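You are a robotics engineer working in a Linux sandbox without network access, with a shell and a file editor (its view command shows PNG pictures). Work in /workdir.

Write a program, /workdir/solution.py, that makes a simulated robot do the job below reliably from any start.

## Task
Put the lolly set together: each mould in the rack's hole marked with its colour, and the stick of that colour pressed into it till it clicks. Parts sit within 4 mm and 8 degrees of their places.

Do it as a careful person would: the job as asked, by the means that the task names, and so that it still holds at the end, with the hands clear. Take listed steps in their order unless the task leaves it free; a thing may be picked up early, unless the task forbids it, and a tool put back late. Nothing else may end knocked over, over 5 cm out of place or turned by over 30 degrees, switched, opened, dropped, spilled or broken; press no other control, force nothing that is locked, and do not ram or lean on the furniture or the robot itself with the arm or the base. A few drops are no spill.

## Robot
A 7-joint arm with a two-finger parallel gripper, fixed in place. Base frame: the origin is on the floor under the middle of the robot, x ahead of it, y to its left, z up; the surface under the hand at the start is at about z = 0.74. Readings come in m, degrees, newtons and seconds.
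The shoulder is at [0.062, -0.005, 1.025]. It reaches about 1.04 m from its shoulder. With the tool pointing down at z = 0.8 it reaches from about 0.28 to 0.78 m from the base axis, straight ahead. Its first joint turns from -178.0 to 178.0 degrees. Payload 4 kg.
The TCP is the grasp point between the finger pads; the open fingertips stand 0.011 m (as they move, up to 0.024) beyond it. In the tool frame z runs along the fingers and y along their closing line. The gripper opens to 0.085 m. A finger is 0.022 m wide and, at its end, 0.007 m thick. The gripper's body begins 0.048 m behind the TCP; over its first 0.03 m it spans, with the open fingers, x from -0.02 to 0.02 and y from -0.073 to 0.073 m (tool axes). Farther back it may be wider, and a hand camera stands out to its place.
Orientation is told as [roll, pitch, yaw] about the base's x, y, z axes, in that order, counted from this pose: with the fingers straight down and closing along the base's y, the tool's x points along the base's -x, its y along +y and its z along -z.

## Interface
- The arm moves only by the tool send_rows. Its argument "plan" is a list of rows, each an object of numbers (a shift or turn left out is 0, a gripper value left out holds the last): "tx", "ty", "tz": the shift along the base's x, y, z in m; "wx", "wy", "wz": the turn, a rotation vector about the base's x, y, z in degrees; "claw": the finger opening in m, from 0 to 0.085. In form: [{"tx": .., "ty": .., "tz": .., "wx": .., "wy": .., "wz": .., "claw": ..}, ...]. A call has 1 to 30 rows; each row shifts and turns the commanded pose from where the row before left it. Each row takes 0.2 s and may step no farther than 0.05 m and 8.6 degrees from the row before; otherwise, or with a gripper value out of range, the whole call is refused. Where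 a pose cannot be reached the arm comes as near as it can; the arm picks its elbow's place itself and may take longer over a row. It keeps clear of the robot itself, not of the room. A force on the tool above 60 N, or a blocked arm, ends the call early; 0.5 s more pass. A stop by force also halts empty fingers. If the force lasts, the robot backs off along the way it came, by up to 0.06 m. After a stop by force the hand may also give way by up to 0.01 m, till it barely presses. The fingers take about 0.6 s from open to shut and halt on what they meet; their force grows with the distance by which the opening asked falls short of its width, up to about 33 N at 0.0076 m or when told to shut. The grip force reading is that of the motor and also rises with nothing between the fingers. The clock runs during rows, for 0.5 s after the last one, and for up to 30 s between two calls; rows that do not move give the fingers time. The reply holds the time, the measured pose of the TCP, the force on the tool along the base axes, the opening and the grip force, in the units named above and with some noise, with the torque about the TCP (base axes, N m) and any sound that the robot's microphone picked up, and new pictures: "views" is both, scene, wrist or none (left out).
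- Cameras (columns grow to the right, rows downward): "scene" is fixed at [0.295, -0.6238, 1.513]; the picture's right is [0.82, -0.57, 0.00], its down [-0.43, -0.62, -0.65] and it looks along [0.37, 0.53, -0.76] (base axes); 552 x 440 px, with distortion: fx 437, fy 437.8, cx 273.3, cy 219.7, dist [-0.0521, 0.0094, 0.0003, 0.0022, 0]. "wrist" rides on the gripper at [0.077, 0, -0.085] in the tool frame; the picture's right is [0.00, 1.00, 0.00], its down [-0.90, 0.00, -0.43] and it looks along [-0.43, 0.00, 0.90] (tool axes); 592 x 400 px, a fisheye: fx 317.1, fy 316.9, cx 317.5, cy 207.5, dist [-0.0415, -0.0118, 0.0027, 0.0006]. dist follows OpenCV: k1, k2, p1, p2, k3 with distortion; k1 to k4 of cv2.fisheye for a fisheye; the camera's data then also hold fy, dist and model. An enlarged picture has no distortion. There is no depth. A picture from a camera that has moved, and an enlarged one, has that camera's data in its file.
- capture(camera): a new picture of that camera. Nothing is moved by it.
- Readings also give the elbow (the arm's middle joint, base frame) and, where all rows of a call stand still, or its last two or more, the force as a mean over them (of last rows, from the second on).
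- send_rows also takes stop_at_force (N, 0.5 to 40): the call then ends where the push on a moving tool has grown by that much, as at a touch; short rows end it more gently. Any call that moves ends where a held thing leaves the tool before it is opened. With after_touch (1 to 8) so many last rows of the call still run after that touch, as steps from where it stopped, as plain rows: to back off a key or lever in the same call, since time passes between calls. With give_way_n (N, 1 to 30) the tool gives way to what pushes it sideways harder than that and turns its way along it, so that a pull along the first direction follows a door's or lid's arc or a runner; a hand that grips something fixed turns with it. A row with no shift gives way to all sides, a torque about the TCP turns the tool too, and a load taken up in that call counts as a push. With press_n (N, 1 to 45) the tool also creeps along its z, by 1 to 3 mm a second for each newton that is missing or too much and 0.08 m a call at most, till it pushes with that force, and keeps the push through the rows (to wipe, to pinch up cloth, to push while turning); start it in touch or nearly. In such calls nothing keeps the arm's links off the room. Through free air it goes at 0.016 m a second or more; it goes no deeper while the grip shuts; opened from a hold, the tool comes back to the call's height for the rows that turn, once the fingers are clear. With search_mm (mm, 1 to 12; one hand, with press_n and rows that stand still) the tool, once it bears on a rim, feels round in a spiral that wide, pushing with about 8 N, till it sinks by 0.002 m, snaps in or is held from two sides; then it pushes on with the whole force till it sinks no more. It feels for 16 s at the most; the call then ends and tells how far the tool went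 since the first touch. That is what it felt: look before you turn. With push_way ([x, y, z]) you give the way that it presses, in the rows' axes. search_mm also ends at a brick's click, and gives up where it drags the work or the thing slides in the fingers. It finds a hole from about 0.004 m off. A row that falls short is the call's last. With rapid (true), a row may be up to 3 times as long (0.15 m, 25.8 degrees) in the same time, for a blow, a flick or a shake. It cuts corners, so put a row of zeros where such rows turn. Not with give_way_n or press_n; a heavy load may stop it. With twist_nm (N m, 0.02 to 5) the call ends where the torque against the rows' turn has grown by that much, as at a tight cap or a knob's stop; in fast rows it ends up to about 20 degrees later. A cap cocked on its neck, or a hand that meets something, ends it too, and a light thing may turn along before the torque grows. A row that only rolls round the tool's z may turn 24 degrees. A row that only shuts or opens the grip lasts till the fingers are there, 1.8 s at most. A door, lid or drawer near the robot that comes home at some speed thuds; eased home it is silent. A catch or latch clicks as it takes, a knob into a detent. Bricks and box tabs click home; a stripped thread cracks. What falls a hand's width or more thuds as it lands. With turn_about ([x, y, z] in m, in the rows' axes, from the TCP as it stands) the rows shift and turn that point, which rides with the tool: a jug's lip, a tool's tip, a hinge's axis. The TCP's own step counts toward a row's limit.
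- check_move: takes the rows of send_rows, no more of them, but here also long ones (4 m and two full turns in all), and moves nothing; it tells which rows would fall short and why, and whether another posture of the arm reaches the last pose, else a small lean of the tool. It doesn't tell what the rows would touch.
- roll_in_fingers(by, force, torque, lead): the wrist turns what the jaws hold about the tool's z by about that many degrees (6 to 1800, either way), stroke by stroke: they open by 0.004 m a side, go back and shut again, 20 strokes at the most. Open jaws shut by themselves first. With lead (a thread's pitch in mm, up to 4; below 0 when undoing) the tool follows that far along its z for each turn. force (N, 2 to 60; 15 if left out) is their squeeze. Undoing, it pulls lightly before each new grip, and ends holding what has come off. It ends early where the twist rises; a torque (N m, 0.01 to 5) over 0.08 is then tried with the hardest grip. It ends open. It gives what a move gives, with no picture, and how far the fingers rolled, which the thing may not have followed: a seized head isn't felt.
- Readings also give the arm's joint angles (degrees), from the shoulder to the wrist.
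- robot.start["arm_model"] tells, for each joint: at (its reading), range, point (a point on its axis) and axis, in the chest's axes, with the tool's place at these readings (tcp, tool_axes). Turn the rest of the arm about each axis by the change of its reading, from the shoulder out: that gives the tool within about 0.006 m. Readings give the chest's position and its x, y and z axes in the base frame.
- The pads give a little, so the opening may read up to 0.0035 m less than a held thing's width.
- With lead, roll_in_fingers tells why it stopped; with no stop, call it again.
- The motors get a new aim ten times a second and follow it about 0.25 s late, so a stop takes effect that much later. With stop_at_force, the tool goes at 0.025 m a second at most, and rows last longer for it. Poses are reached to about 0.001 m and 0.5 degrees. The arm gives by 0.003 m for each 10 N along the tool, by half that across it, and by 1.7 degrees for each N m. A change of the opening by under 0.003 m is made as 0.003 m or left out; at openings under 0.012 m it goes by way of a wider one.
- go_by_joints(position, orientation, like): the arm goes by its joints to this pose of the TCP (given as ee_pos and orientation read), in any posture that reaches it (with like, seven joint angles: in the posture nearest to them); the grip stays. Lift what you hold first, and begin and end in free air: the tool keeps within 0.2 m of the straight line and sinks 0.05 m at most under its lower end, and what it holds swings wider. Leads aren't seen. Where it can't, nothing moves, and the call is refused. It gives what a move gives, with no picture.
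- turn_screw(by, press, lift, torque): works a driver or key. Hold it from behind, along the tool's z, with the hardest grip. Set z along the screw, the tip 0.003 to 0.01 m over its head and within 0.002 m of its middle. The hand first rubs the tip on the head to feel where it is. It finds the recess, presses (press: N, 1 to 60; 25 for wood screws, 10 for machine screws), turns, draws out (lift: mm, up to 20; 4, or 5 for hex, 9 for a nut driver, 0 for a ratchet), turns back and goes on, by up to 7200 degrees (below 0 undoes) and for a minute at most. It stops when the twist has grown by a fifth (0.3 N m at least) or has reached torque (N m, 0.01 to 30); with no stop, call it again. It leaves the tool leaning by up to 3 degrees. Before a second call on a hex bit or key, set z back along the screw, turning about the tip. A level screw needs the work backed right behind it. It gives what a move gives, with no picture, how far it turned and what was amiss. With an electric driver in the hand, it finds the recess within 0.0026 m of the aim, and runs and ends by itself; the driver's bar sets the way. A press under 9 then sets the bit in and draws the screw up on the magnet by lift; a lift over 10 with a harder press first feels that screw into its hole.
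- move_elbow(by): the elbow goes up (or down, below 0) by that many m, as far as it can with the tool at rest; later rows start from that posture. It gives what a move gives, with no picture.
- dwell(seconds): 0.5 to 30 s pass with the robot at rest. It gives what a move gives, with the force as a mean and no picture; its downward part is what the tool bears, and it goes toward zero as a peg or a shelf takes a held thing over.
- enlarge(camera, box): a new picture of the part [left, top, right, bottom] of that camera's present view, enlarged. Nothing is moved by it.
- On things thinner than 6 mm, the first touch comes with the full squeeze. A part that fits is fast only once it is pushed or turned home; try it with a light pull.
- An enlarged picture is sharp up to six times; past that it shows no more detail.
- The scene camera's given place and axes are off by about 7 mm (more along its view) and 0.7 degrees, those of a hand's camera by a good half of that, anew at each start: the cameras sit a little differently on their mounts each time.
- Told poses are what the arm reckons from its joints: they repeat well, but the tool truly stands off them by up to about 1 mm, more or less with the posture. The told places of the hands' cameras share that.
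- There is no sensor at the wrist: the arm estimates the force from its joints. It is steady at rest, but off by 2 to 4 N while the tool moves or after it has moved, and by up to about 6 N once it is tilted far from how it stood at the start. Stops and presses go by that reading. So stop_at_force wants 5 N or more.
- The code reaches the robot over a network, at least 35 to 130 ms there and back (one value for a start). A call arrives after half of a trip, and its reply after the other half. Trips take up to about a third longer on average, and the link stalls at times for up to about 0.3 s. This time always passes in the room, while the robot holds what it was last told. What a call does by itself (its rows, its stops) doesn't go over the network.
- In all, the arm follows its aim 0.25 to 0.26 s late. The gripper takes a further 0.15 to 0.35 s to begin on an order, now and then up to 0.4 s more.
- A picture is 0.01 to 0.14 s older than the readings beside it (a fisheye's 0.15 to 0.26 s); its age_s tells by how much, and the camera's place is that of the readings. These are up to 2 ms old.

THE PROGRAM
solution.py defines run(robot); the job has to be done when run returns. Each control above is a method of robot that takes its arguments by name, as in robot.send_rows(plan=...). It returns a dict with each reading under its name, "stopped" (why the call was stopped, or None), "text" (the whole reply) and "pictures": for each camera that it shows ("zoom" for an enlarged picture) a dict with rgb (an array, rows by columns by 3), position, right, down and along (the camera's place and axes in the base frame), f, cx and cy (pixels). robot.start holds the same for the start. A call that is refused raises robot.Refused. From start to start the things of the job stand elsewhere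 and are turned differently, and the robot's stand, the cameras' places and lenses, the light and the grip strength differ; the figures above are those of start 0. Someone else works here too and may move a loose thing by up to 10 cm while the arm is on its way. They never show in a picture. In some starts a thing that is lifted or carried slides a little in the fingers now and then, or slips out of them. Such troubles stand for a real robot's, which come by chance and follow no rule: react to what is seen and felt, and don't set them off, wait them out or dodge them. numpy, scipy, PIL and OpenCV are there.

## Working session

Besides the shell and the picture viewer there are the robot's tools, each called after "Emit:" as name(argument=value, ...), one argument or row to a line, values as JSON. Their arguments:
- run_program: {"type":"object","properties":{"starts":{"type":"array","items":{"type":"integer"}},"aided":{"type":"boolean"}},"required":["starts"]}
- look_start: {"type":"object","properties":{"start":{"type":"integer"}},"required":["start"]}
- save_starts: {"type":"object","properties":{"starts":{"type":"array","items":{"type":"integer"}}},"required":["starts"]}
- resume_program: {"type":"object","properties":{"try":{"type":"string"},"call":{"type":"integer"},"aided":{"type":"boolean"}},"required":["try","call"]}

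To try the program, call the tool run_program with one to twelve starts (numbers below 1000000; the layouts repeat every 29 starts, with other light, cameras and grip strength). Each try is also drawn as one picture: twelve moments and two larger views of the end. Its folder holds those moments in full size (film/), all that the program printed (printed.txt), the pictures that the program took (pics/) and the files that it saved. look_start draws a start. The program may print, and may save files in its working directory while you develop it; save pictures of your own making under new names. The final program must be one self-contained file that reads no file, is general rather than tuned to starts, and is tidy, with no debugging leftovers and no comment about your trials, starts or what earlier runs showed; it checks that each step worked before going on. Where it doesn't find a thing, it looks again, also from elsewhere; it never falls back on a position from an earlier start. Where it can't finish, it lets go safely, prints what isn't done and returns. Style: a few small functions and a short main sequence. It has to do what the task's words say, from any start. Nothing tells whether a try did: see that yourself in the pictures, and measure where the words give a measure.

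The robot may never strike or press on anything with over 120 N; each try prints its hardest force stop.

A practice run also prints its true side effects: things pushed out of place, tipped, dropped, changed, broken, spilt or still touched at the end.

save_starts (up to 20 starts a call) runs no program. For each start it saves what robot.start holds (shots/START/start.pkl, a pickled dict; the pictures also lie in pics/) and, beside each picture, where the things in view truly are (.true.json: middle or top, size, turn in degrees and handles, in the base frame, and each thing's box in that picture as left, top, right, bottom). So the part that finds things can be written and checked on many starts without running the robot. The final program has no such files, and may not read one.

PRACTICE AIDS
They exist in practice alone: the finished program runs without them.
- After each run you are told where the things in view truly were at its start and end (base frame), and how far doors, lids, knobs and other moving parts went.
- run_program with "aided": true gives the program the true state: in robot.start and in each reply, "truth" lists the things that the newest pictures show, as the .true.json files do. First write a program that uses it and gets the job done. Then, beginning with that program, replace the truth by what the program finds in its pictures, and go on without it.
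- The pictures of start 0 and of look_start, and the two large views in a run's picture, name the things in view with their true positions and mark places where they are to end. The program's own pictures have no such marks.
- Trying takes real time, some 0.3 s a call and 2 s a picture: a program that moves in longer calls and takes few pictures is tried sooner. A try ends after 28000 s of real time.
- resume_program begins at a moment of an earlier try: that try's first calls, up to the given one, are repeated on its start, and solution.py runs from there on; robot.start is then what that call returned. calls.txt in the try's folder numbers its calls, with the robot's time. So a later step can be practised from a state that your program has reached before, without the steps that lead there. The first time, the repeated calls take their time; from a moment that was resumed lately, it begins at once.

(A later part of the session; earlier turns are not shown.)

```bash
cd /workdir && cat src/00*.py src/05*.py src/10*.py src/15*.py src/20*.py
```

```text
import time, pickle  #D
def log(*a):  #D
    with open("log.txt", "a") as f, np.printoptions(precision=4, suppress=True, linewidth=250): print(*[np.round(np.array(x, float), 2) if isinstance(x, tuple) else x for x in a], file=f)  #D
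def extra(r):  #D
    known = ("time_s", "ee_pos", "orientation", "wrist_force", "wrist_torque", "gripper_", "joint", "elbow", "chest", "truth", "mean force", "mean torque", "picture")  #D
    return " | ".join(l[:400] for l in r["text"].split("\n") if l.strip() and not l.startswith(known))  #D
KEPT = [0]  #D
def keep(arm, view):  #D
    KEPT[0] += 1; log("  view", KEPT[0], "cpu", round(time.process_time()))  #D
    pickle.dump(dict(pic=view.picture, tcp=arm.tcp, axes=arm.axes, width=arm.width, mount=arm.camera.mount, cast=arm.camera.cast, poses=[f.pose for f in arm.scene.fixtures],  #D
                     parts=[(p.colour, p.kind, p.centre, p.axis) for p in arm.scene.parts.values()], held=arm.grip and (arm.grip.part.colour, arm.grip.part.kind, arm.grip.part.centre, arm.grip.part.axis), truth=arm.reading.get("truth")), open(f"view{KEPT[0]:03}.pkl", "wb"))  #D
import re
from collections import Counter, namedtuple
from functools import lru_cache, partial
from itertools import chain, islice, product

import cv2
import numpy as np
from scipy.optimize import least_squares
from scipy.spatial import ConvexHull
from scipy.spatial.transform import Rotation

COLOURS = ("yellow", "green", "orange", "pink", "purple")
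UP = np.array([0.0, 0.0, 1.0])
TABLE = 0.74
WOOD = np.array([0.25, -0.35])  # the table's log(red / green) and log(blue / green)


def unit(v):
    return v / np.linalg.norm(v, axis=-1, keepdims=True)


def spin(rotvec):
    return Rotation.from_rotvec(rotvec).as_matrix()


def heading(angle):
    return np.stack([np.cos(angle), np.sin(angle), 0 * np.asarray(angle)], axis=-1)


def across(axis):
    """Two unit vectors at right angles to an axis; the first is level."""
    side = heading(np.arctan2(axis[1], axis[0]) + np.pi / 2)
    return side, np.cross(axis, side)


def outside(gaps):
    """The signed distance from a box-like solid, given the signed distance along each of its axes."""
    return np.sqrt(np.sum(np.maximum(gaps, 0) ** 2, axis=-1)) + np.minimum(gaps.max(-1), 0)


def ring_edges(centre, radius, count, axes=np.eye(3)):
    """Points and tangents round a circle in the plane of the first two axes."""
    angles = np.arange(count) * 2 * np.pi / count
    return np.hstack([centre + radius * heading(angles) @ axes.T, heading(angles + np.pi / 2) @ axes.T])


def line_edges(corners, step):
    """Points and tangents along the straight lines from corner to corner."""
    rows = []
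    for a, b in zip(corners, corners[1:]):
        count = max(2, int(np.linalg.norm(b - a) / step))
        rows += [np.r_[a + t * (b - a), unit(b - a)] for t in (np.arange(count) + 0.5) / count]
    return np.array(rows)


def frame_edges(centre, a, b, step):
    return line_edges(centre + np.array([a + b, a - b, -a - b, b - a, a + b]), step)
def fingertip(opening):
    """How far the fingertips stand beyond the TCP."""
    return np.interp(opening, [0.0, 0.018, 0.045, 0.065, 0.085], [0.0245, 0.0245, 0.0222, 0.018, 0.011])


def balls_along(a, b, radius, spacing):
    count = int(np.linalg.norm(np.subtract(b, a)) / spacing) + 2
    return [[*p, radius] for p in np.linspace(a, b, count)]


@lru_cache
def hand_balls(opening):
    """The hand as balls (x, y, z, radius) in the tool frame."""
    tip, pad = fingertip(opening), opening / 2
    elbow = [np.interp(opening, [0, 0.045, 0.085], v) for v in ([0.057, 0.064, 0.064], [-0.066, -0.078, -0.090])]
    finger = [[x, pad + y, tip, 0] for x in (-0.011, 0.011) for y in (0, 0.007)]
    for x in (-0.0075, -0.0025, 0.0025, 0.0075):
        finger += balls_along([x, pad + 0.0035, tip - 0.0035], [x, pad + 0.0035, tip - 0.036], 0.0035, 0.006)
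    for x in (-0.005, 0.005):
        finger += balls_along([x, pad + 0.009, tip - 0.011], [x, pad + 0.009, tip - 0.036], 0.005, 0.008)
    for x in (-0.007, 0.007):
        finger += balls_along([x, pad + 0.020, tip - 0.049], [x, *elbow], 0.0085, 0.011)
    for x in (-0.013, 0.013):
        finger += balls_along([x, pad + 0.007, tip - 0.045], [x, 0.013, -0.080], 0.0075, 0.011)
    body = [[x, y, -0.061, 0.013] for x in (-0.008, 0.008) for y in (-0.012, 0.012)]
    body += [[0, y, -0.087, 0.028] for y in (-0.017, 0.017)]
    body += balls_along([0, 0, -0.115], [0, 0, -0.31], 0.041, 0.025)
    body += [[0.082, 0, -0.102, 0.023], [0.055, 0, -0.115, 0.014], [-0.042, 0, -0.095, 0.022], [-0.042, 0, -0.113, 0.022]]
    body += balls_along([0.059, -0.03, -0.155], [0.059, 0.03, -0.155], 0.025, 0.02)
    return np.vstack([finger, np.array(finger) * [1, -1, 1, 1], body])
FINGERTIPS = np.array([0.0, 0.022, 0.116])  # in the hand camera's axes


def chroma(rgb):
    log = np.log(rgb + 4.0)
    return np.stack([log[..., 0] - log[..., 1], log[..., 2] - log[..., 1]], axis=-1)


class Camera:
    """What is learnt of a camera: its shift from its told place, its turn about the fingertips, and its colour cast."""

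    def __init__(self, picture):
        self.mount = np.zeros(6)
        rgb = cv2.blur(picture["rgb"].astype(np.float32), (5, 5))
        tints = chroma(rgb[rgb.max(2) > 60])
        tints = tints[tints[:, 0] - tints[:, 1] > 0.3]
        wood = np.median(tints, axis=0)
        for reach in (0.2, 0.1, 0.1):
            wood = np.median(tints[np.linalg.norm(tints - wood, axis=1) < reach], axis=0)
        self.cast = (wood - WOOD).astype(np.float32)


class View:
    """A picture and the geometry of its camera."""

    def __init__(self, picture, camera, hand=None):
        self.picture, self.camera = picture, camera
        self.told_axes = np.column_stack([picture[k] for k in ("right", "down", "along")])
        self.focal = np.array([picture["f"], picture.get("fy", picture["f"])])
        self.middle = np.array([picture["cx"], picture["cy"]])
        self.fisheye = picture.get("model") == "fisheye"
        self.dist = np.array(picture.get("dist", np.zeros(5)), float)
        self.rgb = cv2.GaussianBlur(picture["rgb"].astype(np.float32), (0, 0), 0.7)
        self.size = np.array(self.rgb.shape[1::-1])
        self.masks = colour_masks(self.rgb, camera.cast)
        self.frame = np.pad(np.ones(self.size[::-1] - 6, np.float32), 3)
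        if self.fisheye:
            rows, cols = np.indices(self.frame.shape)
            self.frame[np.hypot(cols - self.middle[0], rows - self.middle[1]) > self.focal[0]] = 0
        self.open = self.frame if hand is None else self.frame * (1 - self.cover(hand))

    def cover(self, balls):
        """An image that is 1 where these balls (x, y, z, radius) appear."""
        origin, axes = self.place()
        image, circle = np.zeros(self.frame.shape, np.uint8), heading(np.arange(12) * np.pi / 6)[:, :2]
        for ball in balls[(balls[:, :3] - origin) @ axes[:, 2] > 0.03]:
            outline = ball[:3] + (ball[3] + 0.0015) * circle @ np.array(across(unit(ball[:3] - origin)))
            cv2.fillConvexPoly(image, np.round(self.project(outline)).astype(np.int32), 1)
        return image.astype(np.float32)

    def place(self):
        mount = self.camera.mount
        axes = self.told_axes @ spin(mount[3:])
        return self.picture["position"] + self.told_axes @ (mount[:3] + FINGERTIPS) - axes @ FINGERTIPS, axes

    def project(self, points):
        origin, axes = self.place()
        q = (points - origin) @ axes
        rho = np.hypot(q[..., 0], q[..., 1]) + 1e-12
        angle = np.minimum(np.arctan2(rho, q[..., 2]), 1.3)
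        k = self.dist
        if self.fisheye:
            t = angle * angle
            xy = q[..., :2] * (angle * (1 + t * (k[0] + t * (k[1] + t * (k[2] + t * k[3])))) / rho)[..., None]
        else:
            t = np.tan(angle) ** 2
            xy = q[..., :2] * (np.tan(angle) * (1 + t * (k[0] + t * k[1])) / rho)[..., None]
        return xy * self.focal + self.middle

    def rays(self, pixels):
        matrix = np.array([[self.focal[0], 0, self.middle[0]], [0, self.focal[1], self.middle[1]], [0, 0, 1]])
        undistort = cv2.fisheye.undistortPoints if self.fisheye else cv2.undistortPoints
        xy = undistort(np.asarray(pixels, float).reshape(-1, 1, 2), matrix, self.dist).reshape(-1, 2)
        return unit(np.c_[xy, np.ones(len(xy))]) @ self.place()[1].T

    def on_level(self, pixels, z):
        origin, rays = self.place()[0], self.rays(pixels)
        return origin + rays * ((z - origin[2]) / np.minimum(rays[:, 2:], -0.05))

    def sample(self, image, pixels):
        """The image's values at these pixels; zero outside the picture."""
        flat = pixels.reshape(-1, 2).astype(np.float32)
        padded = np.resize(flat, (-(-len(flat) // 1024), 1024, 2))
        values = cv2.remap(image, padded, None, cv2.INTER_LINEAR)
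        return values.reshape(-1, *image.shape[2:])[:len(flat)].reshape(*pixels.shape[:-1], *image.shape[2:])


def colour_masks(rgb, cast):
    """For each colour an image that is 1 on that colour, 0 off it and a half on its outline."""
    red, blue = np.moveaxis(chroma(rgb) - cast, -1, 0)
    lit = (rgb.max(2) - 22) / 60
    margins = {
        "yellow": ((-0.84 - blue) / 2.5, red + 0.04, 0.40 - red),
        "green": (-0.05 - red, (-0.42 - blue) / 2),
        "orange": (red - 0.42, (-0.2 - blue) / 2, (red - 0.5 * blue - 0.78) / 1.5),
        "pink": (red - 0.36, blue + 0.17, 0.8 * red - 0.25 - blue, red + blue - 0.27),
        "purple": ((red + blue - 0.37) / 2, blue - 0.8 * red + 0.25, red - 0.12),
    }
    return {c: cv2.morphologyEx(np.clip(0.5 + 3 * np.minimum.reduce([*m, lit]), 0, 1), cv2.MORPH_OPEN, np.ones((3, 3)))
            for c, m in margins.items()}


def blobs(mask, least):
    """The middles of a mask's patches of at least so many pixels."""
    _, _, stats, middles = cv2.connectedComponentsWithStats((mask > 0.5).astype(np.uint8))
    return middles[1:][stats[1:, cv2.CC_STAT_AREA] >= least]cat: 'src/00*.py': No such file or directory
```

```bash
cd /workdir && cat src/30*.py src/35*.py src/40*.py
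```

```text
class Box:
    """A solid box: its middle, its half sizes and its axes as columns."""

    def __init__(self, middle, half, axes=np.eye(3)):
        self.middle, self.half, self.axes = np.array(middle), np.array(half), axes

    def extent(self):
        return self.middle, np.abs(self.axes) @ self.half

    def distance(self, points):
        return outside(np.abs((points - self.middle) @ self.axes) - self.half)

    def hit(self, origin, rays):
        """How far along each ray the box begins; infinite where the ray misses it."""
        start, steps = (origin - self.middle) @ self.axes, rays @ self.axes + 1e-12
        ends = np.stack([(-self.half - start) / steps, (self.half - start) / steps])
        near, far = ends.min(0).max(-1), ends.max(0).min(-1)
        return np.where((near <= far) & (far > 0), near, np.inf)


class Fixture:
    """A thing that stands flat on the table at a pose (x, y, turn). In its own axes it has edges to be seen,
    solid boxes, holes, and for each colour a printed patch with some points in it."""

    def __init__(self, edges, boxes, holes=None, patches=None, marks=None):
        self.edges, self.own_boxes, self.holes = np.vstack(edges), boxes, holes
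        self.own_patches, self.marks, self.pose = patches, marks, None

    def world(self, points, pose=None):
        x, y, turn = self.pose if pose is None else pose
        return points @ spin(turn * UP).T + [x, y, 0]

    def placed(self, box):
        return Box(self.world(box.middle), box.half, spin(self.pose[2] * UP) @ box.axes)

    def boxes(self):
        return [] if self.pose is None else [self.placed(box) for box in self.own_boxes]

    def patches(self, colour):
        return [] if self.pose is None or not self.own_patches else [self.placed(self.own_patches[COLOURS.index(colour)])]


def make_rack():
    x, y = np.eye(3)[:2]
    holes = np.array([[0.066 * i, 0, 0.784] for i in range(-2, 3)])
    labels = holes - 0.031 * y
    edges = [ring_edges(h, 0.01815, 28) for h in holes] + [frame_edges(c, 0.0276 * x, 0.0083 * y, 0.006) for c in labels]
    edges.append(frame_edges(holes[2] - 0.007 * y, 0.172 * x, 0.035 * y, 0.008))
    boxes = [Box([0, -0.007, 0.762], [0.172, 0.035, 0.022]), Box([0, 0, 0.743], [0.172, 0.036, 0.003])]
    marks = labels[:, None] + np.array([u * x + v * y for u in (-0.024, 0, 0.024) for v in (-0.005, 0.005)])
    return Fixture(edges, boxes, holes, [Box(c, [0.030, 0.0105, 0.0005]) for c in labels], marks)


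def make_drainer():
    x, y = np.eye(3)[:2]
    holes = np.array([[0.078 * i, 0, 0.804] for i in range(-2, 3)])
    edges = [ring_edges(h, 0.009, 20) for h in holes] + [frame_edges(holes[2], 0.185 * x, 0.03 * y, 0.008)]
    boxes = [Box([0, 0, 0.800], [0.185, 0.03, 0.004])] + [Box([u, 0, 0.768], [0.005, 0.03, 0.028]) for u in (-0.18, 0.18)]
    return Fixture(edges, boxes, holes)


def make_leaflet():
    axes = spin(np.radians([60, 0, 0]))
    x, y, face = axes.T
    foot = np.array([0, -0.0965, TABLE])
    dots = np.array([foot + (0.102 + 0.0355 * i) * x + 0.067 * y for i in range(-2, 3)])
    edges = [ring_edges(d, 0.0125, 16, axes) for d in dots] + [frame_edges(foot + 0.151 * y, 0.2115 * x, 0.15 * y, 0.01)]
    marks = dots[:, None] + ring_edges(0, 0.008, 6, axes)[:, :3]
    sheet = Box(foot + 0.153 * y, [0.215, 0.155, 0.001], axes)
    return Fixture(edges, [Box(sheet.middle - 0.085 * face, [0.212, 0.153, 0.085], axes)], None, [sheet] * 5, marks)


def make_finger(side):
    """The outline of an open finger's end as the hand camera sees it, in the tool's axes."""
    lines = [[(11, 49.5, 0), (11, 49.5, 9.5)], [(11, 49, 10), (11, 43.5, 10)], [(9, 42.5, 10), (-9, 42.5, 10)], [(-11, 42.5, 8), (-11, 42.5, -20)]]
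    finger = Fixture([line_edges(0.001 * np.array(line) * [1, side, 1], 0.0008) for line in lines], [])
    finger.pose = np.zeros(3)
    return finger


def find_by_marks(fixture, views):
    """The pose at which the fixture's five coloured marks fall best on their colours, and the share that do."""
    turns = np.radians(np.arange(0, 360, 2.0))
    turned = np.einsum("tij,cmj->tcmi", spin(turns[:, None] * UP), fixture.marks)
    best, most = None, 0.0
    for view in views:
        for i, colour in enumerate(COLOURS):
            seen = blobs(cv2.dilate(view.masks[colour], np.ones((3, 3))), 20)
            for spot in view.on_level(seen, fixture.marks[i, :, 2].mean()) if len(seen) else []:
                origins = (spot - turned[:, i].mean(1)) * [1, 1, 0]
                pixels = view.project(origins[:, None, None] + turned)
                share = np.mean([view.sample(view.masks[c], pixels[:, k]).mean(1) for k, c in enumerate(COLOURS)], 0)
                if share.max() > most:
                    most, best = share.max(), np.r_[origins[share.argmax(), :2], turns[share.argmax()]]
    return best, most


def find_by_edges(fixture, views, middle, cell=0.002, half=220):
    """The pose near `middle` at which the edges seen at the height of the fixture's top match its own best."""
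    steps = np.arange(-half, half + 1) * cell
    grid = np.stack([*np.meshgrid(steps + middle[0], steps + middle[1]), np.full((len(steps),) * 2, fixture.edges[0, 2])], -1)
    field, count = np.zeros((*grid.shape[:2], 2), np.float32), np.full(grid.shape[:2], 1.0, np.float32)
    for view in views:
        pixels = view.project(grid)
        usable = cv2.erode(view.sample(view.open, pixels), np.ones((5, 5)))
        top = np.log(view.sample(view.rgb, pixels).sum(2) + 30)
        slope = cv2.Sobel(top, -1, 1, 0) + 1j * cv2.Sobel(top, -1, 0, 1)
        doubled = usable * slope ** 2 / (np.abs(slope) ** 2 + 0.15 ** 2)
        field += np.dstack([doubled.real, doubled.imag])
        count += usable
    field = cv2.GaussianBlur(field / count[..., None], (0, 0), 0.8)
    best, most, reach = None, -np.inf, int(np.abs(fixture.edges[:, :2]).max() / cell) + 6
    for turn in np.radians(np.arange(0, 180, 1.5)):
        cells = np.round(fixture.world(fixture.edges[:, :3], (0, 0, turn))[:, :2] / cell).astype(int) + reach
        angle = 2 * (np.arctan2(fixture.edges[:, 4], fixture.edges[:, 3]) + turn) + np.pi
        pattern = np.zeros((2 * reach + 1, 2 * reach + 1, 2), np.float32)
        pattern[cells[:, 1], cells[:, 0]] = np.c_[np.cos(angle), np.sin(angle)] / len(cells)
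        _, score, _, (col, row) = cv2.minMaxLoc(cv2.matchTemplate(field, pattern, cv2.TM_CCORR))
        if score > most:
            most, best = score, np.r_[grid[row + reach, col + reach, :2], turn]
    return best, most


def match_edges(fixture, view, reach):
    """Pair the fixture's edge points with edges in the picture, which may lie up to `reach` m off as a whole."""
    points = fixture.world(fixture.edges[:, :3])
    tangents = fixture.edges[:, 3:] @ spin(fixture.pose[2] * UP).T
    pixels = view.project(points)
    normals = unit(view.project(points + 1e-4 * tangents) - pixels + 1e-12) @ [[0, 1], [-1, 0]]
    keep = view.sample(view.open, pixels) > 0.99
    if keep.sum() < 30:
        return None
    pixels, normals = pixels[keep], normals[keep]
    scale = view.focal[0] / np.linalg.norm(points[keep] - view.place()[0], axis=1).mean()

    def contrast(at):
        return np.linalg.norm(view.sample(view.rgb, at + 0.7 * normals) - view.sample(view.rgb, at - 0.7 * normals), axis=-1)

    line = np.arange(-reach, reach + 1e-9, 0.001) * scale
    shifts = np.stack(np.meshgrid(line, line), -1).reshape(-1, 1, 2)
    pixels = pixels + shifts[np.sqrt(np.minimum(contrast(pixels + shifts), 40)).sum(1).argmax()]
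    offsets = np.linspace(-1, 1, 25) * max(2.0, 0.0015 * scale)
    profile = contrast(pixels + offsets[:, None, None] * normals)
    peak = profile.argmax(0)
    good = (profile.max(0) > 7) & (peak > 0) & (peak < len(offsets) - 1)
    found = pixels + offsets[peak, None] * normals
    return view, np.flatnonzero(keep)[good], found[good], normals[good] / scale, keep.sum()


def fit_fixtures(fixtures, views, reaches=(0.008, 0.003, 0.001), poses=True, shift=False, turn=False):
    """Refine the fixtures' poses, the camera's shift or its turn. Gives each fixture's share of edges met."""
    camera = views[0].camera
    free = np.repeat([poses] * len(fixtures) + [shift, turn], 3)

    def misses(step):
        x = start.copy()
        x[free] += step
        for fixture, pose in zip(fixtures, x.reshape(-1, 3)):
            fixture.pose = pose
        camera.mount = x[-6:]
        return [np.sum((view.project(fixtures[i].world(fixtures[i].edges[which, :3])) - found) * normals, 1)
                for i, (view, which, found, normals, _) in pairs]

    for reach in reaches:
        pairs = [(i, m) for i, f in enumerate(fixtures) for v in views if (m := match_edges(f, v, reach))]
        start = np.concatenate([f.pose for f in fixtures] + [camera.mount])
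        left = misses(least_squares(lambda step: np.concatenate(misses(step) + [0.02 * step]), np.zeros(free.sum()),
                                    loss="cauchy" if reach < 0.005 else "soft_l1", f_scale=0.0005, x_scale=0.001, max_nfev=20).x)
    met = np.zeros((len(fixtures), 2))
    for (i, pair), miss in zip(pairs, left):
        met[i] += np.sum(np.abs(miss) < 0.0008), pair[-1]
    return met[:, 0] / np.maximum(met[:, 1], 1)


def fit_fingers(views, tcp, axes):
    """Find the hand camera's shift from the open fingers. The last view was taken with the tool at this pose."""
    last = views[-1].picture
    picture = {**last, **{k: np.dot(last[k], axes) for k in ("right", "down", "along")},
               "position": (last["position"] - tcp) @ axes, "rgb": np.mean([v.picture["rgb"] for v in views], axis=0)}
    return fit_fixtures([make_finger(-1), make_finger(1)], [View(picture, views[-1].camera)], (0.012, 0.005, 0.002, 0.001), poses=False, shift=True)
class Clutter:
    """Whatever else covers the table's wood, taken as a low solid."""

    CELL, HEIGHT = 0.004, TABLE + 0.035

    def __init__(self, views, known):
        line = np.arange(-1, 1, self.CELL)
        grid = np.stack([*np.meshgrid(line, line, indexing="ij"), np.full((len(line),) * 2, self.HEIGHT - 0.008)], -1)
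        wood, other = np.zeros((2, *grid.shape[:2]), bool)
        for view in views:
            pixels = view.project(grid)
            rgb = view.sample(view.rgb, pixels)
            seen = (view.sample(view.open, pixels) > 0.99) & (rgb.max(-1) > 40)
            warm = (chroma(rgb) - view.camera.cast) @ WOOD > 0.4 * WOOD @ WOOD
            wood, other = wood | seen & warm, other | seen & ~warm
        covered = other & ~wood & (np.min([solid.distance(grid) for solid in known], axis=0) > 0.02)
        covered = cv2.morphologyEx(covered.astype(np.uint8), cv2.MORPH_OPEN, np.ones((9, 9)))
        self.gaps = self.CELL * cv2.distanceTransform(1 - covered, cv2.DIST_L2, 5)

    def extent(self):
        return TABLE * UP, np.array([0.9, 0.9, self.HEIGHT - TABLE])

    def distance(self, points):
        i, j = np.moveaxis(np.clip(np.round((points[..., :2] + 1) / self.CELL).astype(int), 0, len(self.gaps) - 1), -1, 0)
        return np.hypot(self.gaps[i, j], np.maximum(points[..., 2] - self.HEIGHT, 0))
# Convex pieces as (place along the axis, radius). The axis points the way that is down in the finished set.
PROFILES = {
    "mould": [[(-0.039, 0.0197), (0.037, 0.0143), (0.039, 0.0123)]],
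    "stick": [[(-0.049, 0.006), (-0.047, 0.0082), (-0.0137, 0.0082)], [(-0.0137, 0.0235), (-0.0104, 0.0235)],
              [(-0.0104, 0.0165), (-0.0065, 0.0165), (-0.0035, 0.015)], [(-0.0035, 0.004), (0.045, 0.004), (0.049, 0.002)]],
}

SEAT = {"mould": 0.785, "stick": 0.8136}  # heights of the parts' middles in the finished set
SLOPE = {"mould": -0.071, "stick": 0.466}  # of the axis of a part that lies on the table


class Part:
    """A mould or a stick at one pose."""

    def __init__(self, colour, kind, centre, axis):
        self.colour, self.kind, self.centre, self.axis = colour, kind, np.array(centre, float), unit(np.array(axis, float))
        self.name = f"{colour} {kind}"

    def at(self, centre, axis):
        return Part(self.colour, self.kind, centre, axis)

    def rings(self, count=32):
        """For each convex piece, the points on its circles."""
        circle = heading(np.arange(count) * 2 * np.pi / count)[:, :2] @ np.array(across(self.axis))
        return [np.vstack([self.centre + s * self.axis + r * circle for s, r in piece]) for piece in PROFILES[self.kind]]

    def extent(self):
        return self.centre, np.full(3, 0.05)

    def distance(self, points):
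        along = (points - self.centre) @ self.axis
        off = np.sqrt(np.maximum(np.sum((points - self.centre) ** 2, axis=-1) - along ** 2, 0))
        return np.min([outside(np.stack([np.maximum(s[0] - along, along - s[-1]), off - np.interp(along, s, r)], -1))
                       for s, r in (np.transpose(piece) for piece in PROFILES[self.kind])], axis=0)

    def moved(self, shift, turn):
        return self.at(shift + turn @ self.centre, turn @ self.axis)

    def near(self, other, distance, degrees):
        return np.linalg.norm(self.centre - other.centre) < distance and self.axis @ other.axis > np.cos(np.radians(degrees))

    def resting(self):
        """The same, raised or lowered till it touches the table."""
        return self.at(self.centre + (TABLE - np.vstack(self.rings())[:, 2].min()) * UP, self.axis)


class Window:
    """The square of a view round a point, redrawn in cells of one size: where it shows a colour, and where that
    tells something about a part there."""

    def __init__(self, view, middle, colour, fixtures, twin=None, cell=0.001, reach=0.07):
        self.origin, self.cell, self.half = view.place()[0], cell, int(reach / cell)
        self.range = np.linalg.norm(middle - self.origin)
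        self.axes = np.column_stack([*across(unit(middle - self.origin)), unit(middle - self.origin)])
        steps = np.arange(-self.half, self.half + 1) * cell
        grid = middle + np.stack(np.meshgrid(steps, steps), -1) @ self.axes[:, :2].T
        pixels, rays = view.project(grid), unit(grid - self.origin)
        self.seen = np.clip(3 * view.sample(view.masks[colour], pixels) - 1, 0, 1)
        hidden = np.any([view.sample(view.open, pixels) < 0.5, view.sample(view.rgb, pixels).max(-1) < 30]
                        + [view.sample(view.masks[c], pixels) > 0.5 for c in COLOURS if c != colour]
                        + [box.hit(self.origin, rays) < self.range for f in fixtures for box in f.boxes()], axis=0)
        shared = self.draw(twin) > 0 if twin else np.zeros_like(hidden)
        for patch in (p for f in fixtures for p in f.patches(colour)):
            shared |= np.isfinite(patch.hit(self.origin, rays))
        hidden, shared = (cv2.dilate(m.astype(np.float32), np.ones((2 * round(0.002 / cell) + 1,) * 2)) for m in (hidden, shared))
        self.weight = view.sample(view.frame, pixels) * (1 - self.seen * shared) * (1 - (1 - self.seen) * hidden)
        self.sharpness = min(1.0, view.focal[0] / self.range / 1500)

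    def cells(self, points):
        q = (points - self.origin) @ self.axes
        return q[..., :2] / np.maximum(q[..., 2:], 0.01) * (self.range / self.cell) + self.half

    def draw(self, part, fine=4):
        size = 2 * self.half + 1
        image = np.zeros((size * fine, size * fine), np.uint8)
        for ring in part.rings():
            corners = np.round(((self.cells(ring) + 0.5) * fine - 0.5) * 16).astype(np.int32)
            cv2.fillConvexPoly(image, cv2.convexHull(corners), 255, shift=4)
        return cv2.resize(image, (size, size), interpolation=cv2.INTER_AREA).astype(np.float32) / 255


def windows_on(views, middle, colour, fixtures, twin=None, most=5, **sizes):
    """Windows on a point from the nearest views that have it in sight."""
    around = middle + 0.025 * np.vstack([np.eye(3), -np.eye(3)])
    worth = [v.sample(v.open, v.project(around)).mean() * v.focal[0] / np.linalg.norm(middle - v.place()[0]) for v in views]
    return [Window(views[i], middle, colour, fixtures, twin, **sizes) for i in np.argsort(worth)[::-1][:most] if worth[i] > 200]


def agreement(part, windows):
    """How well the part's outline matches its colour in the windows (0 to 1), and how much of it they could show."""
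    both = either = shown = 0.0
    for window in windows:
        drawn = window.draw(part)
        near = cv2.dilate(drawn, np.ones((2 * round(0.006 / window.cell) + 1,) * 2))
        both += np.sum(window.weight * np.minimum(drawn, window.seen))
        either += np.sum(window.weight * np.maximum(drawn, window.seen * near))
        shown += np.sum(window.weight * drawn) / max(drawn.sum(), 1)
    return both / max(either, 1), shown


def refine(part, windows, shift_doubt, turn_doubt, axes=np.eye(3), steps=8):
    """Fit a part's outline to the windows. The doubts tell how far it may be expected off, along and about `axes`."""
    basis = np.zeros((6, 5))
    basis[:3, :3], basis[3:, 3:] = 0.001 * np.eye(3), 0.025 * np.column_stack(across(part.axis))
    prior = np.vstack([axes.T @ basis[:3] / np.c_[shift_doubt], axes.T @ basis[3:] / np.radians(np.c_[turn_doubt])])

    def posed(x):
        return part.at(part.centre + basis[:3] @ x, spin(basis[3:] @ x) @ part.axis)

    def misses(x, blur):
        trial = posed(x)
        images = [w.sharpness * cv2.GaussianBlur(w.weight * (w.draw(trial) - w.seen), (0, 0), blur)[::2, ::2] for w in windows]
        return np.concatenate([image.ravel() for image in images] + [prior @ x])

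    x = np.zeros(5)
    for blur in np.linspace(3, 1.3, steps):
        miss = misses(x, blur)
        slopes = np.column_stack([(misses(x + 0.3 * blur * e, blur) - misses(x - 0.3 * blur * e, blur)) / (0.6 * blur) for e in np.eye(5)])
        x -= np.clip(np.linalg.solve(slopes.T @ slopes + 0.02 * np.eye(5), slopes.T @ miss), -2 * blur, 2 * blur)
    return posed(x)


def attitudes(colour, spot, fixtures):
    """The ways in which a part may stand or lie near a spot: on the table, or on or in what stands there."""
    def rested(kind, axis):
        return Part(colour, kind, spot, axis).resting()

    ways = [rested("mould", -UP)]
    for level in heading(np.radians(np.arange(0, 360, 15))):
        ways += [rested("stick", level + slope * UP) for slope in (SLOPE["stick"], 0.1, -0.38)] + [rested("mould", level + SLOPE["mould"] * UP)]
    tops = [f.holes[0, 2] for f in fixtures if f.holes is not None and f.pose is not None and f.boxes()[0].distance(spot) < 0.05]
    if tops:
        ways += [way.at(way.centre + (top - TABLE) * UP, way.axis) for top in tops for way in ways]
        ways += [Part(colour, kind, [*spot[:2], z], -UP) for kind, z in (*SEAT.items(), ("stick", 0.801), ("stick", 0.82))]
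    return ways


def search(ways, spot, windows):
    """For each kind, the pose near a spot that explains most of the colour in the windows, with that gain."""
    line = np.arange(-0.04, 0.0401, 0.002)
    shifts = np.stack([*np.meshgrid(line, line), np.zeros((len(line),) * 2)], -1)
    gains = [np.pad(w.weight * (2 * w.seen - 1), 24) for w in windows]
    moves = [(w.cells(spot + shifts) - w.half + 24).astype(np.float32) for w in windows]
    best = {}
    for part in ways:
        gain = sum(cv2.remap(cv2.matchTemplate(g, w.draw(part, 2), cv2.TM_CCORR), m, None, cv2.INTER_LINEAR)
                   for w, g, m in zip(windows, gains, moves))
        if gain.max() > best.get(part.kind, (0,))[0]:
            best[part.kind] = gain.max(), part.at(part.centre + shifts.reshape(-1, 3)[gain.argmax()], part.axis)
    return sorted(best.values(), key=lambda pair: -pair[0])


def settle(part, windows):
    """Refine a part that is at rest. One that is close to resting freely on the table is taken to do so."""
    tilt = 1.5 if part.kind == "mould" else 6.0
    part = refine(part, windows, [0.02, 0.02, 0.0015], [tilt, tilt, 30])
    for axis in (-UP, unit(part.axis * [1, 1, 0] + 1e-9) + SLOPE[part.kind] * UP):
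        if part.near(free := part.at(part.centre, axis).resting(), 0.0025, 4):
            part = free
    part.match, part.shown = agreement(part, windows)
    return part


def colour_spots(colour, views, fixtures):
    """The places above the table where the views show a colour that no print explains, the most seen first."""
    spots = []
    for view in views:
        seen = blobs(view.masks[colour] * view.open, 25)
        if len(seen):
            origin, rays = view.place()[0], view.rays(seen)
            printed = np.any([np.isfinite(p.hit(origin, rays)) for f in fixtures for p in f.patches(colour)], axis=0)
            spots += [s for s in view.on_level(seen, 0.772)[~printed] if np.hypot(*s[:2]) < 1.15 and np.linalg.norm(s - origin) < 0.8]
    spots, middles = np.reshape(spots, (-1, 3)), []
    while len(spots):
        near = np.linalg.norm(spots[:, None] - spots, axis=-1) < 0.025
        middles.append(spots[near[near.sum(1).argmax()]].mean(0))
        spots = spots[np.linalg.norm(spots - middles[-1], axis=1) > 0.03]
    return middles


def find_parts(colour, views, fixtures, kinds, twin=None):
    """Those of the wanted kinds of one colour that the views show. `twin` is the other part of it, if known."""
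    best = None
    for spot in colour_spots(colour, views, fixtures)[:8]:
        windows = windows_on(views, spot, colour, fixtures, twin, cell=0.002, reach=0.1)
        for gain, part in search(attitudes(colour, spot, fixtures), spot, windows)[:1] if windows else []:
            if part.kind in kinds and (best is None or gain > best[0]):
                best = gain, part
    if best is None:
        return []
    windows = windows_on(views, best[1].centre, colour, fixtures, twin)
    part = settle(best[1], windows)
    return [part] + (find_parts(colour, views, fixtures, [k for k in kinds if k != part.kind], part) if len(kinds) > 1 else [])
```

```bash
cd /workdir && cat src/50*.py src/60*.py src/70*.py
```

```text
SHOULDER = np.array([0.06, 0.0, 1.0248])
UPPER_ARM, FOREARM, HAND = 0.4208, 0.3143, 0.3095
LIMITS = np.array([175, 126, 175, 145, 175, 117, 175])
SWIVELS = np.radians(np.arange(-60, 61, 7.5))
FLANGE = np.diag([-1.0, -1.0, 1.0])
FINGERS_DOWN = np.diag([-1.0, 1.0, -1.0])


def turns(angles, i, j):
    """Rotations by these angles from axis i toward axis j."""
    matrices = np.tile(np.eye(3), (*np.shape(angles), 1, 1))
    matrices[..., i, i] = matrices[..., j, j] = np.cos(angles)
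    matrices[..., j, i] = np.sin(angles)
    matrices[..., i, j] = -np.sin(angles)
    return matrices


def forward(joints):
    """The elbow, the wrist, the TCP and the tool's axes at these joint angles."""
    q = np.moveaxis(np.radians(joints), -1, 0)
    upper = turns(q[0], 0, 1) @ turns(q[1], 2, 0)
    fore = upper @ turns(q[2], 1, 0) @ turns(q[3], 2, 0)
    axes = fore @ turns(q[4], 1, 0) @ turns(q[5], 2, 0) @ turns(q[6], 1, 0) @ FLANGE
    elbow = SHOULDER + UPPER_ARM * upper[..., 2]
    wrist = elbow + FOREARM * fore[..., 2]
    return elbow, wrist, wrist + HAND * axes[..., 2], axes


def postures(tcps, axes):
    """The joint angles that bring the tool to each place: for each, one row per branch and swivel of the elbow."""
    to_wrist = (tcps - HAND * axes[:, 2] - SHOULDER)[:, None]
    span = np.linalg.norm(to_wrist, axis=-1, keepdims=True)
    if span.max() > UPPER_ARM + FOREARM - 0.002 or span.min() < 0.24:
        return None
    line = to_wrist / span
    top = unit(UP - line * line[..., 2:])
    along = (span ** 2 + UPPER_ARM ** 2 - FOREARM ** 2) / (2 * span)
    elbow = along * line + np.sqrt(UPPER_ARM ** 2 - along ** 2) * (np.c_[np.cos(SWIVELS)] * top + np.c_[np.sin(SWIVELS)] * np.cross(line, top))
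    branches = []
    for lean in (1, -1):
        q1, q2 = np.arctan2(lean * elbow[..., 1], lean * elbow[..., 0]), lean * np.arccos(elbow[..., 2] / UPPER_ARM)
        upper = turns(q1, 0, 1) @ turns(q2, 2, 0)
        fore = np.einsum("...ji,...j->...i", upper, to_wrist - elbow) / FOREARM
        q3, q4 = -np.arctan2(fore[..., 1], fore[..., 0]), np.arccos(fore[..., 2])
        hand = np.swapaxes(upper @ turns(q3, 1, 0) @ turns(q4, 2, 0), -1, -2) @ axes @ FLANGE
        for bend in (1, -1):
            q5, q6 = -np.arctan2(bend * hand[..., 1, 2], bend * hand[..., 0, 2]), bend * np.arccos(np.clip(hand[..., 2, 2], -1, 1))
            branches.append(np.stack([q1, q2, q3, q4, q5, q6, -np.arctan2(bend * hand[..., 2, 1], -bend * hand[..., 2, 0])], -1))
    return np.degrees(np.concatenate(branches, axis=1))


def easiest_posture(tcps, axes, coming_from):
    """The cost and the joint angles (a row for each place) of the easiest way to follow a line of places."""
    joints = postures(np.array(tcps), axes)
    if joints is None:
        return np.inf, None
    slack = np.minimum((LIMITS - np.abs(joints)).min(-1), np.minimum(np.abs(joints[..., 5]) - 8, joints[..., 3] - 8)).min(0)
    cost = (10 / np.maximum(slack, 1)) ** 2 + np.tile(SWIVELS, 4) ** 2 + np.abs(joints[0] - coming_from).max(-1) / 300
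    cost += (np.abs(joints[..., 2]).max(0) / 120) ** 2 + (np.ptp(joints, axis=0).max(-1) / 60) ** 4
    cost[slack < 3] = np.inf
    return cost.min(), joints[:, cost.argmin()]
SAFE_HEIGHT = 0.84  # above any loose part on the table

Grip = namedtuple("Grip", "part width opening cost")  # the part as it lies in the tool's axes
Stance = namedtuple("Stance", "cost tcp axes empty loaded joints")  # the ways out without and with the part


class Scene:
    """What is known of the things on the table."""

    def __init__(self):
        self.rack, self.drainer, self.leaflet = self.fixtures = make_rack(), make_drainer(), make_leaflet()
        self.parts, self.clutter, self.used, self.bounds = {}, [], [], None
        self.clicked, self.doubt = set(), 1.0

    def solids(self, *but):
        return [b for f in self.fixtures for b in f.boxes()] + self.clutter + [p for n, p in self.parts.items() if n not in but]

    def mark_bounds(self):
        """Note the area that the robot and the things span: there are no walls within it."""
        points = [SHOULDER + 0.3 * heading(np.arange(12) * np.pi / 6)] + [f.world(f.edges[:, :3]) for f in self.fixtures if f.pose is not None]
        self.used += [p.centre for p in self.parts.values()]
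        self.bounds = ConvexHull(np.vstack(points + self.used)[:, :2]).equations

    def beyond(self, points):
        if self.bounds is None:
            return np.zeros(points.shape[:-1])
        return (points[..., :2] @ self.bounds[:, :2].T + self.bounds[:, 2]).max(-1)

    def home(self, part):
        """The part as it stands in the finished set."""
        hole = self.rack.world(self.rack.holes[COLOURS.index(part.colour)])
        return part.at([*hole[:2], SEAT[part.kind]], -UP)

    def is_home(self, part):
        return part.near(self.home(part), 0.006, 8)

    def twin(self, part):
        """The other part of the same colour, if its place is known."""
        return next((p for p in self.parts.values() if p.colour == part.colour and p.kind != part.kind), None)

    def is_free(self, place):
        """Whether no part of another colour is where this one is to go."""
        others = [p for p in self.parts.values() if p.colour != place.colour]
        return gaps(np.vstack(place.rings(12)), 0, others).min() > 0.002


def gaps(points, radii, solids):
    """The gap from each ball to the nearest solid, up to 0.03 m."""
    radii, gap = np.broadcast_to(radii, points.shape[:-1]), np.full(points.shape[:-1], 0.03)
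    low, high = points.reshape(-1, 3).min(0) - 0.08, points.reshape(-1, 3).max(0) + 0.08
    for solid in solids:
        middle, reach = solid.extent()
        if np.all((middle + reach > low) & (middle - reach < high)):
            near = np.all(np.abs(points - middle) < reach + radii[..., None] + 0.03, axis=-1)
            gap[near] = np.minimum(gap[near], solid.distance(points[near]) - radii[near])
    return gap


def risk(gap):
    return np.where(gap > 0.0012, (0.004 / np.maximum(gap, 0.0012)) ** 2, np.inf)


def hand_gaps(opening, tcps, axes, solids):
    """The hand's least gap to the solids and to the table at each pose, with more to spare away from the fingers."""
    balls = hand_balls(opening)
    radii = balls[:, 3] + 0.07 * np.clip(-0.02 - balls[:, 2], 0, 0.15)
    points = tcps[..., None, :] + balls[:, :3] @ np.swapaxes(axes, -1, -2)
    return gaps(points, radii, solids).min(-1), (points[..., 2] - radii).min(-1) - TABLE


def between(corners, step):
    """Points along the straight lines from corner to corner."""
    return np.vstack([corners[:1]] + [np.linspace(a, b, int(np.abs(b - a).max() / step) + 2)[1:] for a, b in zip(corners, corners[1:])])


def frames(axis, rolls=0.0):
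    return np.column_stack([*across(axis), axis]) @ turns(rolls, 0, 1)


@lru_cache
def grips(kind, to_fit):
    """The ways to hold a kind of part. Those `to_fit` leave it free to go into its place."""
    if kind == "mould":
        spots, slants = [(-0.030, 0.015, 0.0385), (-0.027, 0.008, 0.0385)], (0, 12, 24, 36, 48, 60, 75) + (() if to_fit else (90, 120, 150, 180))
    else:
        spots, slants = [(-0.029, 0.011, 0.016), (-0.0295, 0.004, 0.016), (-0.037, 0.003, 0.016)], (0, 15, 30, 45, 55, 62, 70, 78)
        if not to_fit:
            spots += [(-0.012, 0.008, 0.047), (0.018, 0.007, 0.008), (0.036, 0.007, 0.008)]
            slants = (0, 30, 45, 60, 75, 90, 105, 115, 130, 145, 160, 175)
    ways = []
    for (place, depth, width), slant in product(spots, np.radians(sorted({s * side for s in slants for side in (1, -1)}))):
        axis = np.array([np.sin(slant), 0, np.cos(slant)])
        ways.append((Part("", kind, (fingertip(width) - depth) * UP - place * axis, axis), width, 0.7 * (abs(place) > 0.035)))
    if kind == "stick" and not to_fit:  # the flange, pinched by its faces
        pinches = [(0.010, 0.0105, 0.0102), (0.0215, -0.002, 0.0102), (0.029, -0.008, 0.0033)]
        for (x, z, width), left, side in product(pinches, (1, -1), (1, -1)):
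            centre = [x * left, (0.0137 - width / 2) * side, fingertip(width) + z]
            ways.append((Part("", kind, centre, [0, side, 0]), width, 0.01 / width))
    found = []
    for part, width, extra in ways:
        cost = extra + risk(hand_gaps(width + 0.014, np.outer(np.arange(0, -0.06, -0.01), UP), np.eye(3), [part])[0].min())
        found += [Grip(part, width, width + spare, cost + tight) for spare, tight in ((0.024, 0), (0.011, 0.8)) if np.isfinite(cost)]
    return found


def ways_out(grip, part, tcp, axes, solids):
    """Ways to lift a part, each as a cost and corners: straight up, or first drawn out from under something."""
    points = np.vstack(part.rings(12))
    top = (SAFE_HEIGHT - min(points[:, 2].min(), tcp[2] - 0.025)) * UP
    ways = [[0 * UP, top]]
    if part.axis[2] > -0.8:
        ways += [[0 * UP, 0.002 * UP + slide, top + slide] for far in (0.02, 0.035, 0.055, 0.08) for slide in far * heading(np.arange(12) * np.pi / 6)]
    least = np.minimum(gaps(points, 0, solids).min(), 0.003) - 0.0007
    for way in ways:
        shifts = between(np.array(way), 0.006)
        if part.axis[2] <= -0.8 or gaps(points + shifts[:, None], 0, solids).min() >= least:
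            cost = risk(hand_gaps(grip.width, tcp + shifts[::2], axes, solids)[0].min())
            if np.isfinite(cost):
                yield cost + 0.3 * (len(way) - 2), tcp + np.array(way)


def stance(scene, grip, part, coming_from, loaded_first=False):
    """The best pose of the hand round a part that it holds with this grip, and the ways from there; or None."""
    solids = scene.solids(part.name)
    axes = frames(part.axis, np.radians(np.arange(0, 360, 12))) @ frames(grip.part.axis).T
    tcps = part.centre - axes @ grip.part.centre
    wrists = tcps - HAND * axes[..., 2]
    keep = (axes[:, 2, 2] < -0.15) & (scene.beyond(wrists) < 0.08) & (np.linalg.norm(wrists - SHOULDER, axis=1) < UPPER_ARM + FOREARM)
    floors = hand_gaps(grip.width, tcps, axes, [])[1]
    keep &= floors > 0.002
    if keep.any():
        keep[keep] = np.isfinite(risk(hand_gaps(grip.opening, tcps[keep], axes[keep], solids)[0]))
    options = []
    for tcp, tool, floor in zip(tcps[keep], axes[keep], floors[keep]):
        rise = max(SAFE_HEIGHT - TABLE - floor, 0.06)
        for length in (min(rise / -tool[2, 2], 0.11), 0.04, 0.02):
            back = -length * tool[:, 2]
            empty = tcp + np.array([0 * UP, back, back + (rise - back[2]) * UP])
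            ease = easiest_posture([tcp + rise * UP, tcp] if loaded_first else empty[::-1], tool, coming_from)[0]
            if np.isfinite(ease):
                cost = risk(hand_gaps(grip.opening, between(empty, 0.012), tool, solids)[0].min()) + 0.5 * risk(floor) + tool[2, 2] + 1
                options.append((cost + ease - length, cost, tcp, tool, empty))
                if cost + ease < 4:
                    break
    best = None
    for bound, cost, tcp, tool, empty in sorted(options, key=lambda option: option[0])[:6]:
        if bound >= (best.cost - 0.1 if best else np.inf):
            break
        for lift, loaded in islice(ways_out(grip, part, tcp, tool, solids), 4):
            line = [*loaded[::-1], *empty[1:]] if loaded_first else [*empty[::-1], *loaded[1:]]
            ease, joints = easiest_posture(line, tool, coming_from)
            if cost + lift + ease < (best.cost if best else np.inf) and arm_gap(joints, solids) > 0.02:
                best = Stance(cost + lift + ease, tcp, tool, empty, loaded, joints)
            if len(loaded) == 2:
                break
    return best


def follow(old, part, to):
    """A stance, carried along with its part to a pose nearby."""
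    turn = spin(np.cross(part.axis, to.axis))
    tcp = to.centre + turn @ (old.tcp - part.centre)
    return old._replace(tcp=tcp, axes=turn @ old.axes, empty=old.empty - old.tcp + tcp, loaded=old.loaded - old.tcp + tcp)


def arm_gap(joints, solids):
    elbow, wrist = forward(joints)[:2]
    points = np.linspace(elbow, wrist, 7)
    return min(gaps(points, 0.05, solids).min(), points[..., 2].min() - TABLE - 0.1)


def holds(scene, part, to_fit, joints):
    """The grips by which the hand can take a part where it is, each with its stance, the best first."""
    found = [(grip, stance(scene, grip, part, joints)) for grip in grips(part.kind, to_fit)]
    return sorted([(g, s) for g, s in found if s], key=lambda pair: pair[0].cost + pair[1].cost)


def plan_move(scene, options, goals):
    """The cheapest of the holds and goals that go together: (cost, grip, stance at the start, goal), or None."""
    best = None
    for (grip, take), (extra, goal) in product(options[:12], goals):
        if grip.cost + take.cost + extra < (best[0] - 0.5 if best else np.inf):
            put = stance(scene, grip, goal, take.joints[-1], loaded_first=True)
            if put and grip.cost + take.cost + extra + put.cost < (best[0] if best else np.inf):
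                best = grip.cost + take.cost + extra + put.cost, grip, take, goal
    return best


def free_spots(scene, part):
    """Places on the table with room round them, each with a cost."""
    line = np.arange(-0.7, 0.71, 0.02)
    spots = np.stack([*np.meshgrid(line, line), np.full((len(line),) * 2, TABLE + 0.03)], -1).reshape(-1, 3)
    things = np.vstack([f.world(f.edges[:, :3]) for f in scene.fixtures if f.pose is not None] + scene.used)
    sides = ConvexHull(things[:, :2]).equations
    spots = spots[(spots[:, :2] @ sides[:, :2].T + sides[:, 2]).max(1) < 0.02]
    reach = np.linalg.norm((spots - SHOULDER)[:, :2], axis=1)
    room = np.min([solid.distance(spots) for solid in scene.solids(part.name)], axis=0)
    costs = (0.06 / np.clip(room, 0.01, 0.1)) ** 2 + 8 * (reach - 0.45) ** 2 + 0.5 * np.linalg.norm(spots - part.centre, axis=1)
    costs[(room < 0.06) | (reach < 0.28)] = np.inf
    while np.isfinite(costs.min()):
        spot = spots[costs.argmin()]
        yield costs.min(), spot
        costs[np.linalg.norm(spots - spot, axis=1) < 0.08] = np.inf


def beds(scene, part, joints):
    """Poses in which to put a part down for a new grip, each with a cost that includes getting it to its place."""
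    poses = []
    for cost, spot in islice(free_spots(scene, part), 8):
        outward = unit((spot - SHOULDER) * [1, 1, 0])
        ways = [(abs(abs(turn) - 75) / 40, spin(np.radians(turn) * UP) @ outward + SLOPE[part.kind] * UP) for turn in (-75, 75, -55, 55, -100, 100)]
        poses += [(cost + more, part.at(spot, axis).resting()) for more, axis in ways + [(0, -UP)] * (part.kind == "mould")]
    if part.kind == "stick" and scene.drainer.pose is not None:
        poses += [(5, part.at(hole - 0.0035 * UP, -UP)) for hole in scene.drainer.world(scene.drainer.holes)]
    onward = [(g.cost + s.cost, g) for g in grips(part.kind, True) if g.cost < 1.2 and (s := stance(scene, g, scene.home(part), joints, True))]
    onward.sort(key=lambda pair: pair[0])
    found = []
    for cost, bed in sorted(poses, key=lambda pair: pair[0]):
        if sum(total < 10 for total, _ in found) < 10 and scene.is_free(bed):
            found.append((cost + next((more + s.cost for more, g in onward if (s := stance(scene, g, bed, joints))), 20), bed))
    return sorted(found, key=lambda pair: pair[0])[:12]


def route(scene, start, goal, opening, held=None, floor=SAFE_HEIGHT):
    """Joint angles to pass through so that the arm and what it holds keep clear of everything; or None."""
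    solids = scene.solids() + [Box([*SHOULDER[:2], 0.85], [0.06, 0.06, 0.25])]
    load = np.vstack(held.rings(8)) if held else np.zeros((1, 3))

    def margins(joints):
        _, wrist, tcps, axes = forward(joints)
        points = tcps[:, None] + load @ np.swapaxes(axes, -1, -2)
        gap, height = hand_gaps(opening, tcps, axes, solids)
        return np.array([min(gap.min(), gaps(points, 0, solids).min(), arm_gap(joints, solids[:-1])),
                         min(height.min() + TABLE, points[..., 2].min()), -max(scene.beyond(wrist).max(), scene.beyond(tcps).max())])

    least = np.minimum([0.02, floor, -0.08], margins(np.array([start, goal])) - [0.003, 0.004, 0.01])
    dice = np.random.default_rng(0)
    for size in np.r_[0, np.linspace(4, 50, 250)]:
        share, bulge = dice.uniform(0.1, 0.5), dice.normal(size=7) * size * [0.4, 0.7, 0.4, 1, 0.7, 1, 0.7]
        vias = [np.clip(start + t * (goal - start) + bulge, 3 - LIMITS, LIMITS - 3) for t in (share, 1 - share) if size]
        corners = np.array([start, *vias, goal])
        if corners[:, 3].min() > 5 and all(np.all(margins(between(corners, step)) >= least) for step in (12, 2.5)):
            return between(corners, 60)[1:]
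    return None
CAMERA = np.array([0.077, 0.0, -0.085])  # in the tool's axes
OPEN = 0.085


class Setback(Exception):
    """A step did not go as planned, so what is known of the table is in doubt."""


class Arm:
    """The robot's moves and pictures. `grip` tells what the hand holds and how."""

    def __init__(self, robot, scene):
        self.robot, self.scene, self.camera = robot, scene, Camera(robot.start["pictures"]["wrist"])
        self.grip, self.opening, self.clicks = None, OPEN, 0
        self.note(robot.start)

    def held(self):
        return self.grip and self.grip.part.moved(self.tcp, self.axes)

    def note(self, reading):
        self.reading, self.tcp, self.joints = reading, np.array(reading["ee_pos"]), np.array(reading["joint angles"])
        self.axes = Rotation.from_euler("xyz", reading["orientation"], degrees=True).as_matrix() @ FINGERS_DOWN
        self.width = reading["gripper_width"]
        self.clicks += bool(re.search(r"heard:.*(snap|click)", reading["text"]))
        log("   >", reading["time_s"], self.tcp, reading["orientation"], "F", reading["wrist_force"], "w", self.width, reading["gripper_force"], self.joints.round(0), extra(reading))  #D
        if self.grip and self.width < 0.35 * self.grip.width:
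            name, self.grip = self.grip.part.name, None
            raise Setback(f"the {name} slipped out of the fingers")
        return reading["stopped"]

    def send(self, rows, **options):
        log("  rows", len(rows), options)  #D
        try:
            return self.note(self.robot.send_rows(plan=rows, **options))
        except self.robot.Refused as refusal:
            raise Setback(f"a move was refused: {refusal}")

    def claw(self, opening):
        if opening != self.opening:
            self.opening = opening
            self.send([{"claw": opening}])

    def glide(self, corners, axes=None, step=0.02, **options):
        """Go in straight lines through these places. Gives why it stopped early, if it did."""
        shifts = np.diff(between(np.array([self.tcp, *corners]), step), axis=0)
        turn = Rotation.from_matrix((self.axes if axes is None else axes) @ self.axes.T).as_rotvec(degrees=True)
        split = int(np.linalg.norm(turn) / len(shifts) / 6) + 1
        rows = [dict(zip(("tx", "ty", "tz", "wx", "wy", "wz"), map(float, np.r_[shift, turn / len(shifts)] / split)))
                for shift in shifts for _ in range(split)]
        for first in range(0, len(rows), 30):
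            if stopped := self.send(rows[first:first + 30], **options):
                return stopped
        return None

    def rise(self):
        """Lift the hand and what it holds straight up above the loose parts."""
        lowest = TABLE + hand_gaps(round(self.width, 3), self.tcp, self.axes, [])[1]
        if self.grip:
            lowest = min(lowest, np.vstack(self.held().rings())[:, 2].min())
        if lowest < SAFE_HEIGHT - 0.003:
            self.glide([self.tcp + (SAFE_HEIGHT - lowest) * UP], step=0.005, stop_at_force=15)

    def travel(self, goal, floor=SAFE_HEIGHT):
        """Go by the joints to a posture, round everything in the way."""
        stops = route(self.scene, self.joints, goal, round(self.width, 3), self.grip and self.grip.part, floor)
        if stops is None:
            raise Setback("there is no free way for the arm")
        for joints in stops:
            _, _, tcp, axes = forward(joints)
            orientation = Rotation.from_matrix(axes @ FINGERS_DOWN).as_euler("xyz", degrees=True)
            log("  go", joints.round(0))  #D
            try:
                stopped = self.note(self.robot.go_by_joints(position=tcp.tolist(), orientation=orientation.tolist(), like=joints.tolist()))
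            except self.robot.Refused as refusal:
                stopped = str(refusal)
            if stopped:
                raise Setback(f"the arm stopped on its way: {stopped}")

    def view(self, hide_held=False):
        """A picture from the hand at rest."""
        self.send([{"tz": 0.0}], views="wrist")
        balls = hand_balls(round(self.width, 3))
        if hide_held and self.grip:
            ends = [self.grip.part.centre + s * self.grip.part.axis for s in (-0.035, 0.035)]
            balls = np.vstack([balls, balls_along(*ends, 0.03, 0.015)])
        view = View(self.reading["pictures"]["wrist"], self.camera, np.c_[self.tcp + balls[:, :3] @ self.axes.T, balls[:, 3]])
        keep(self, view)  #D
        return view

    def look(self, target, lean, distance, turn=0, floor=0.9):
        """A list of one view of a place, at about `lean` degrees from straight down and `turn` degrees from outward.
        It is empty where the arm can't get there."""
        level = spin(np.radians(turn) * UP) @ unit((target - SHOULDER) * [1, 1, 0])
        for more, farther in product((0, 8, -8, 16, -16, 25, -25, 35), (0, 0.05, 0.12)):
            sight, ahead = (np.sin(a) * level - np.cos(a) * UP for a in np.radians([lean + more, lean + more + 12]))
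            side = np.cross(UP, -level)
            axes = np.column_stack([np.cross(side, ahead), side, ahead])
            tcp = target - (distance + farther) * sight - axes @ CAMERA
            cost, joints = easiest_posture([tcp], axes, self.joints)
            gap, height = hand_gaps(OPEN, tcp, axes, self.scene.solids())
            height -= 0.05 * bool(self.grip)
            if cost < 3 and gap > 0.025 and TABLE + height > floor + 0.01 and self.scene.beyond(tcp - HAND * ahead) < 0.08:
                self.travel(joints[0], floor)
                return [self.view(hide_held=True)]
        return []
```

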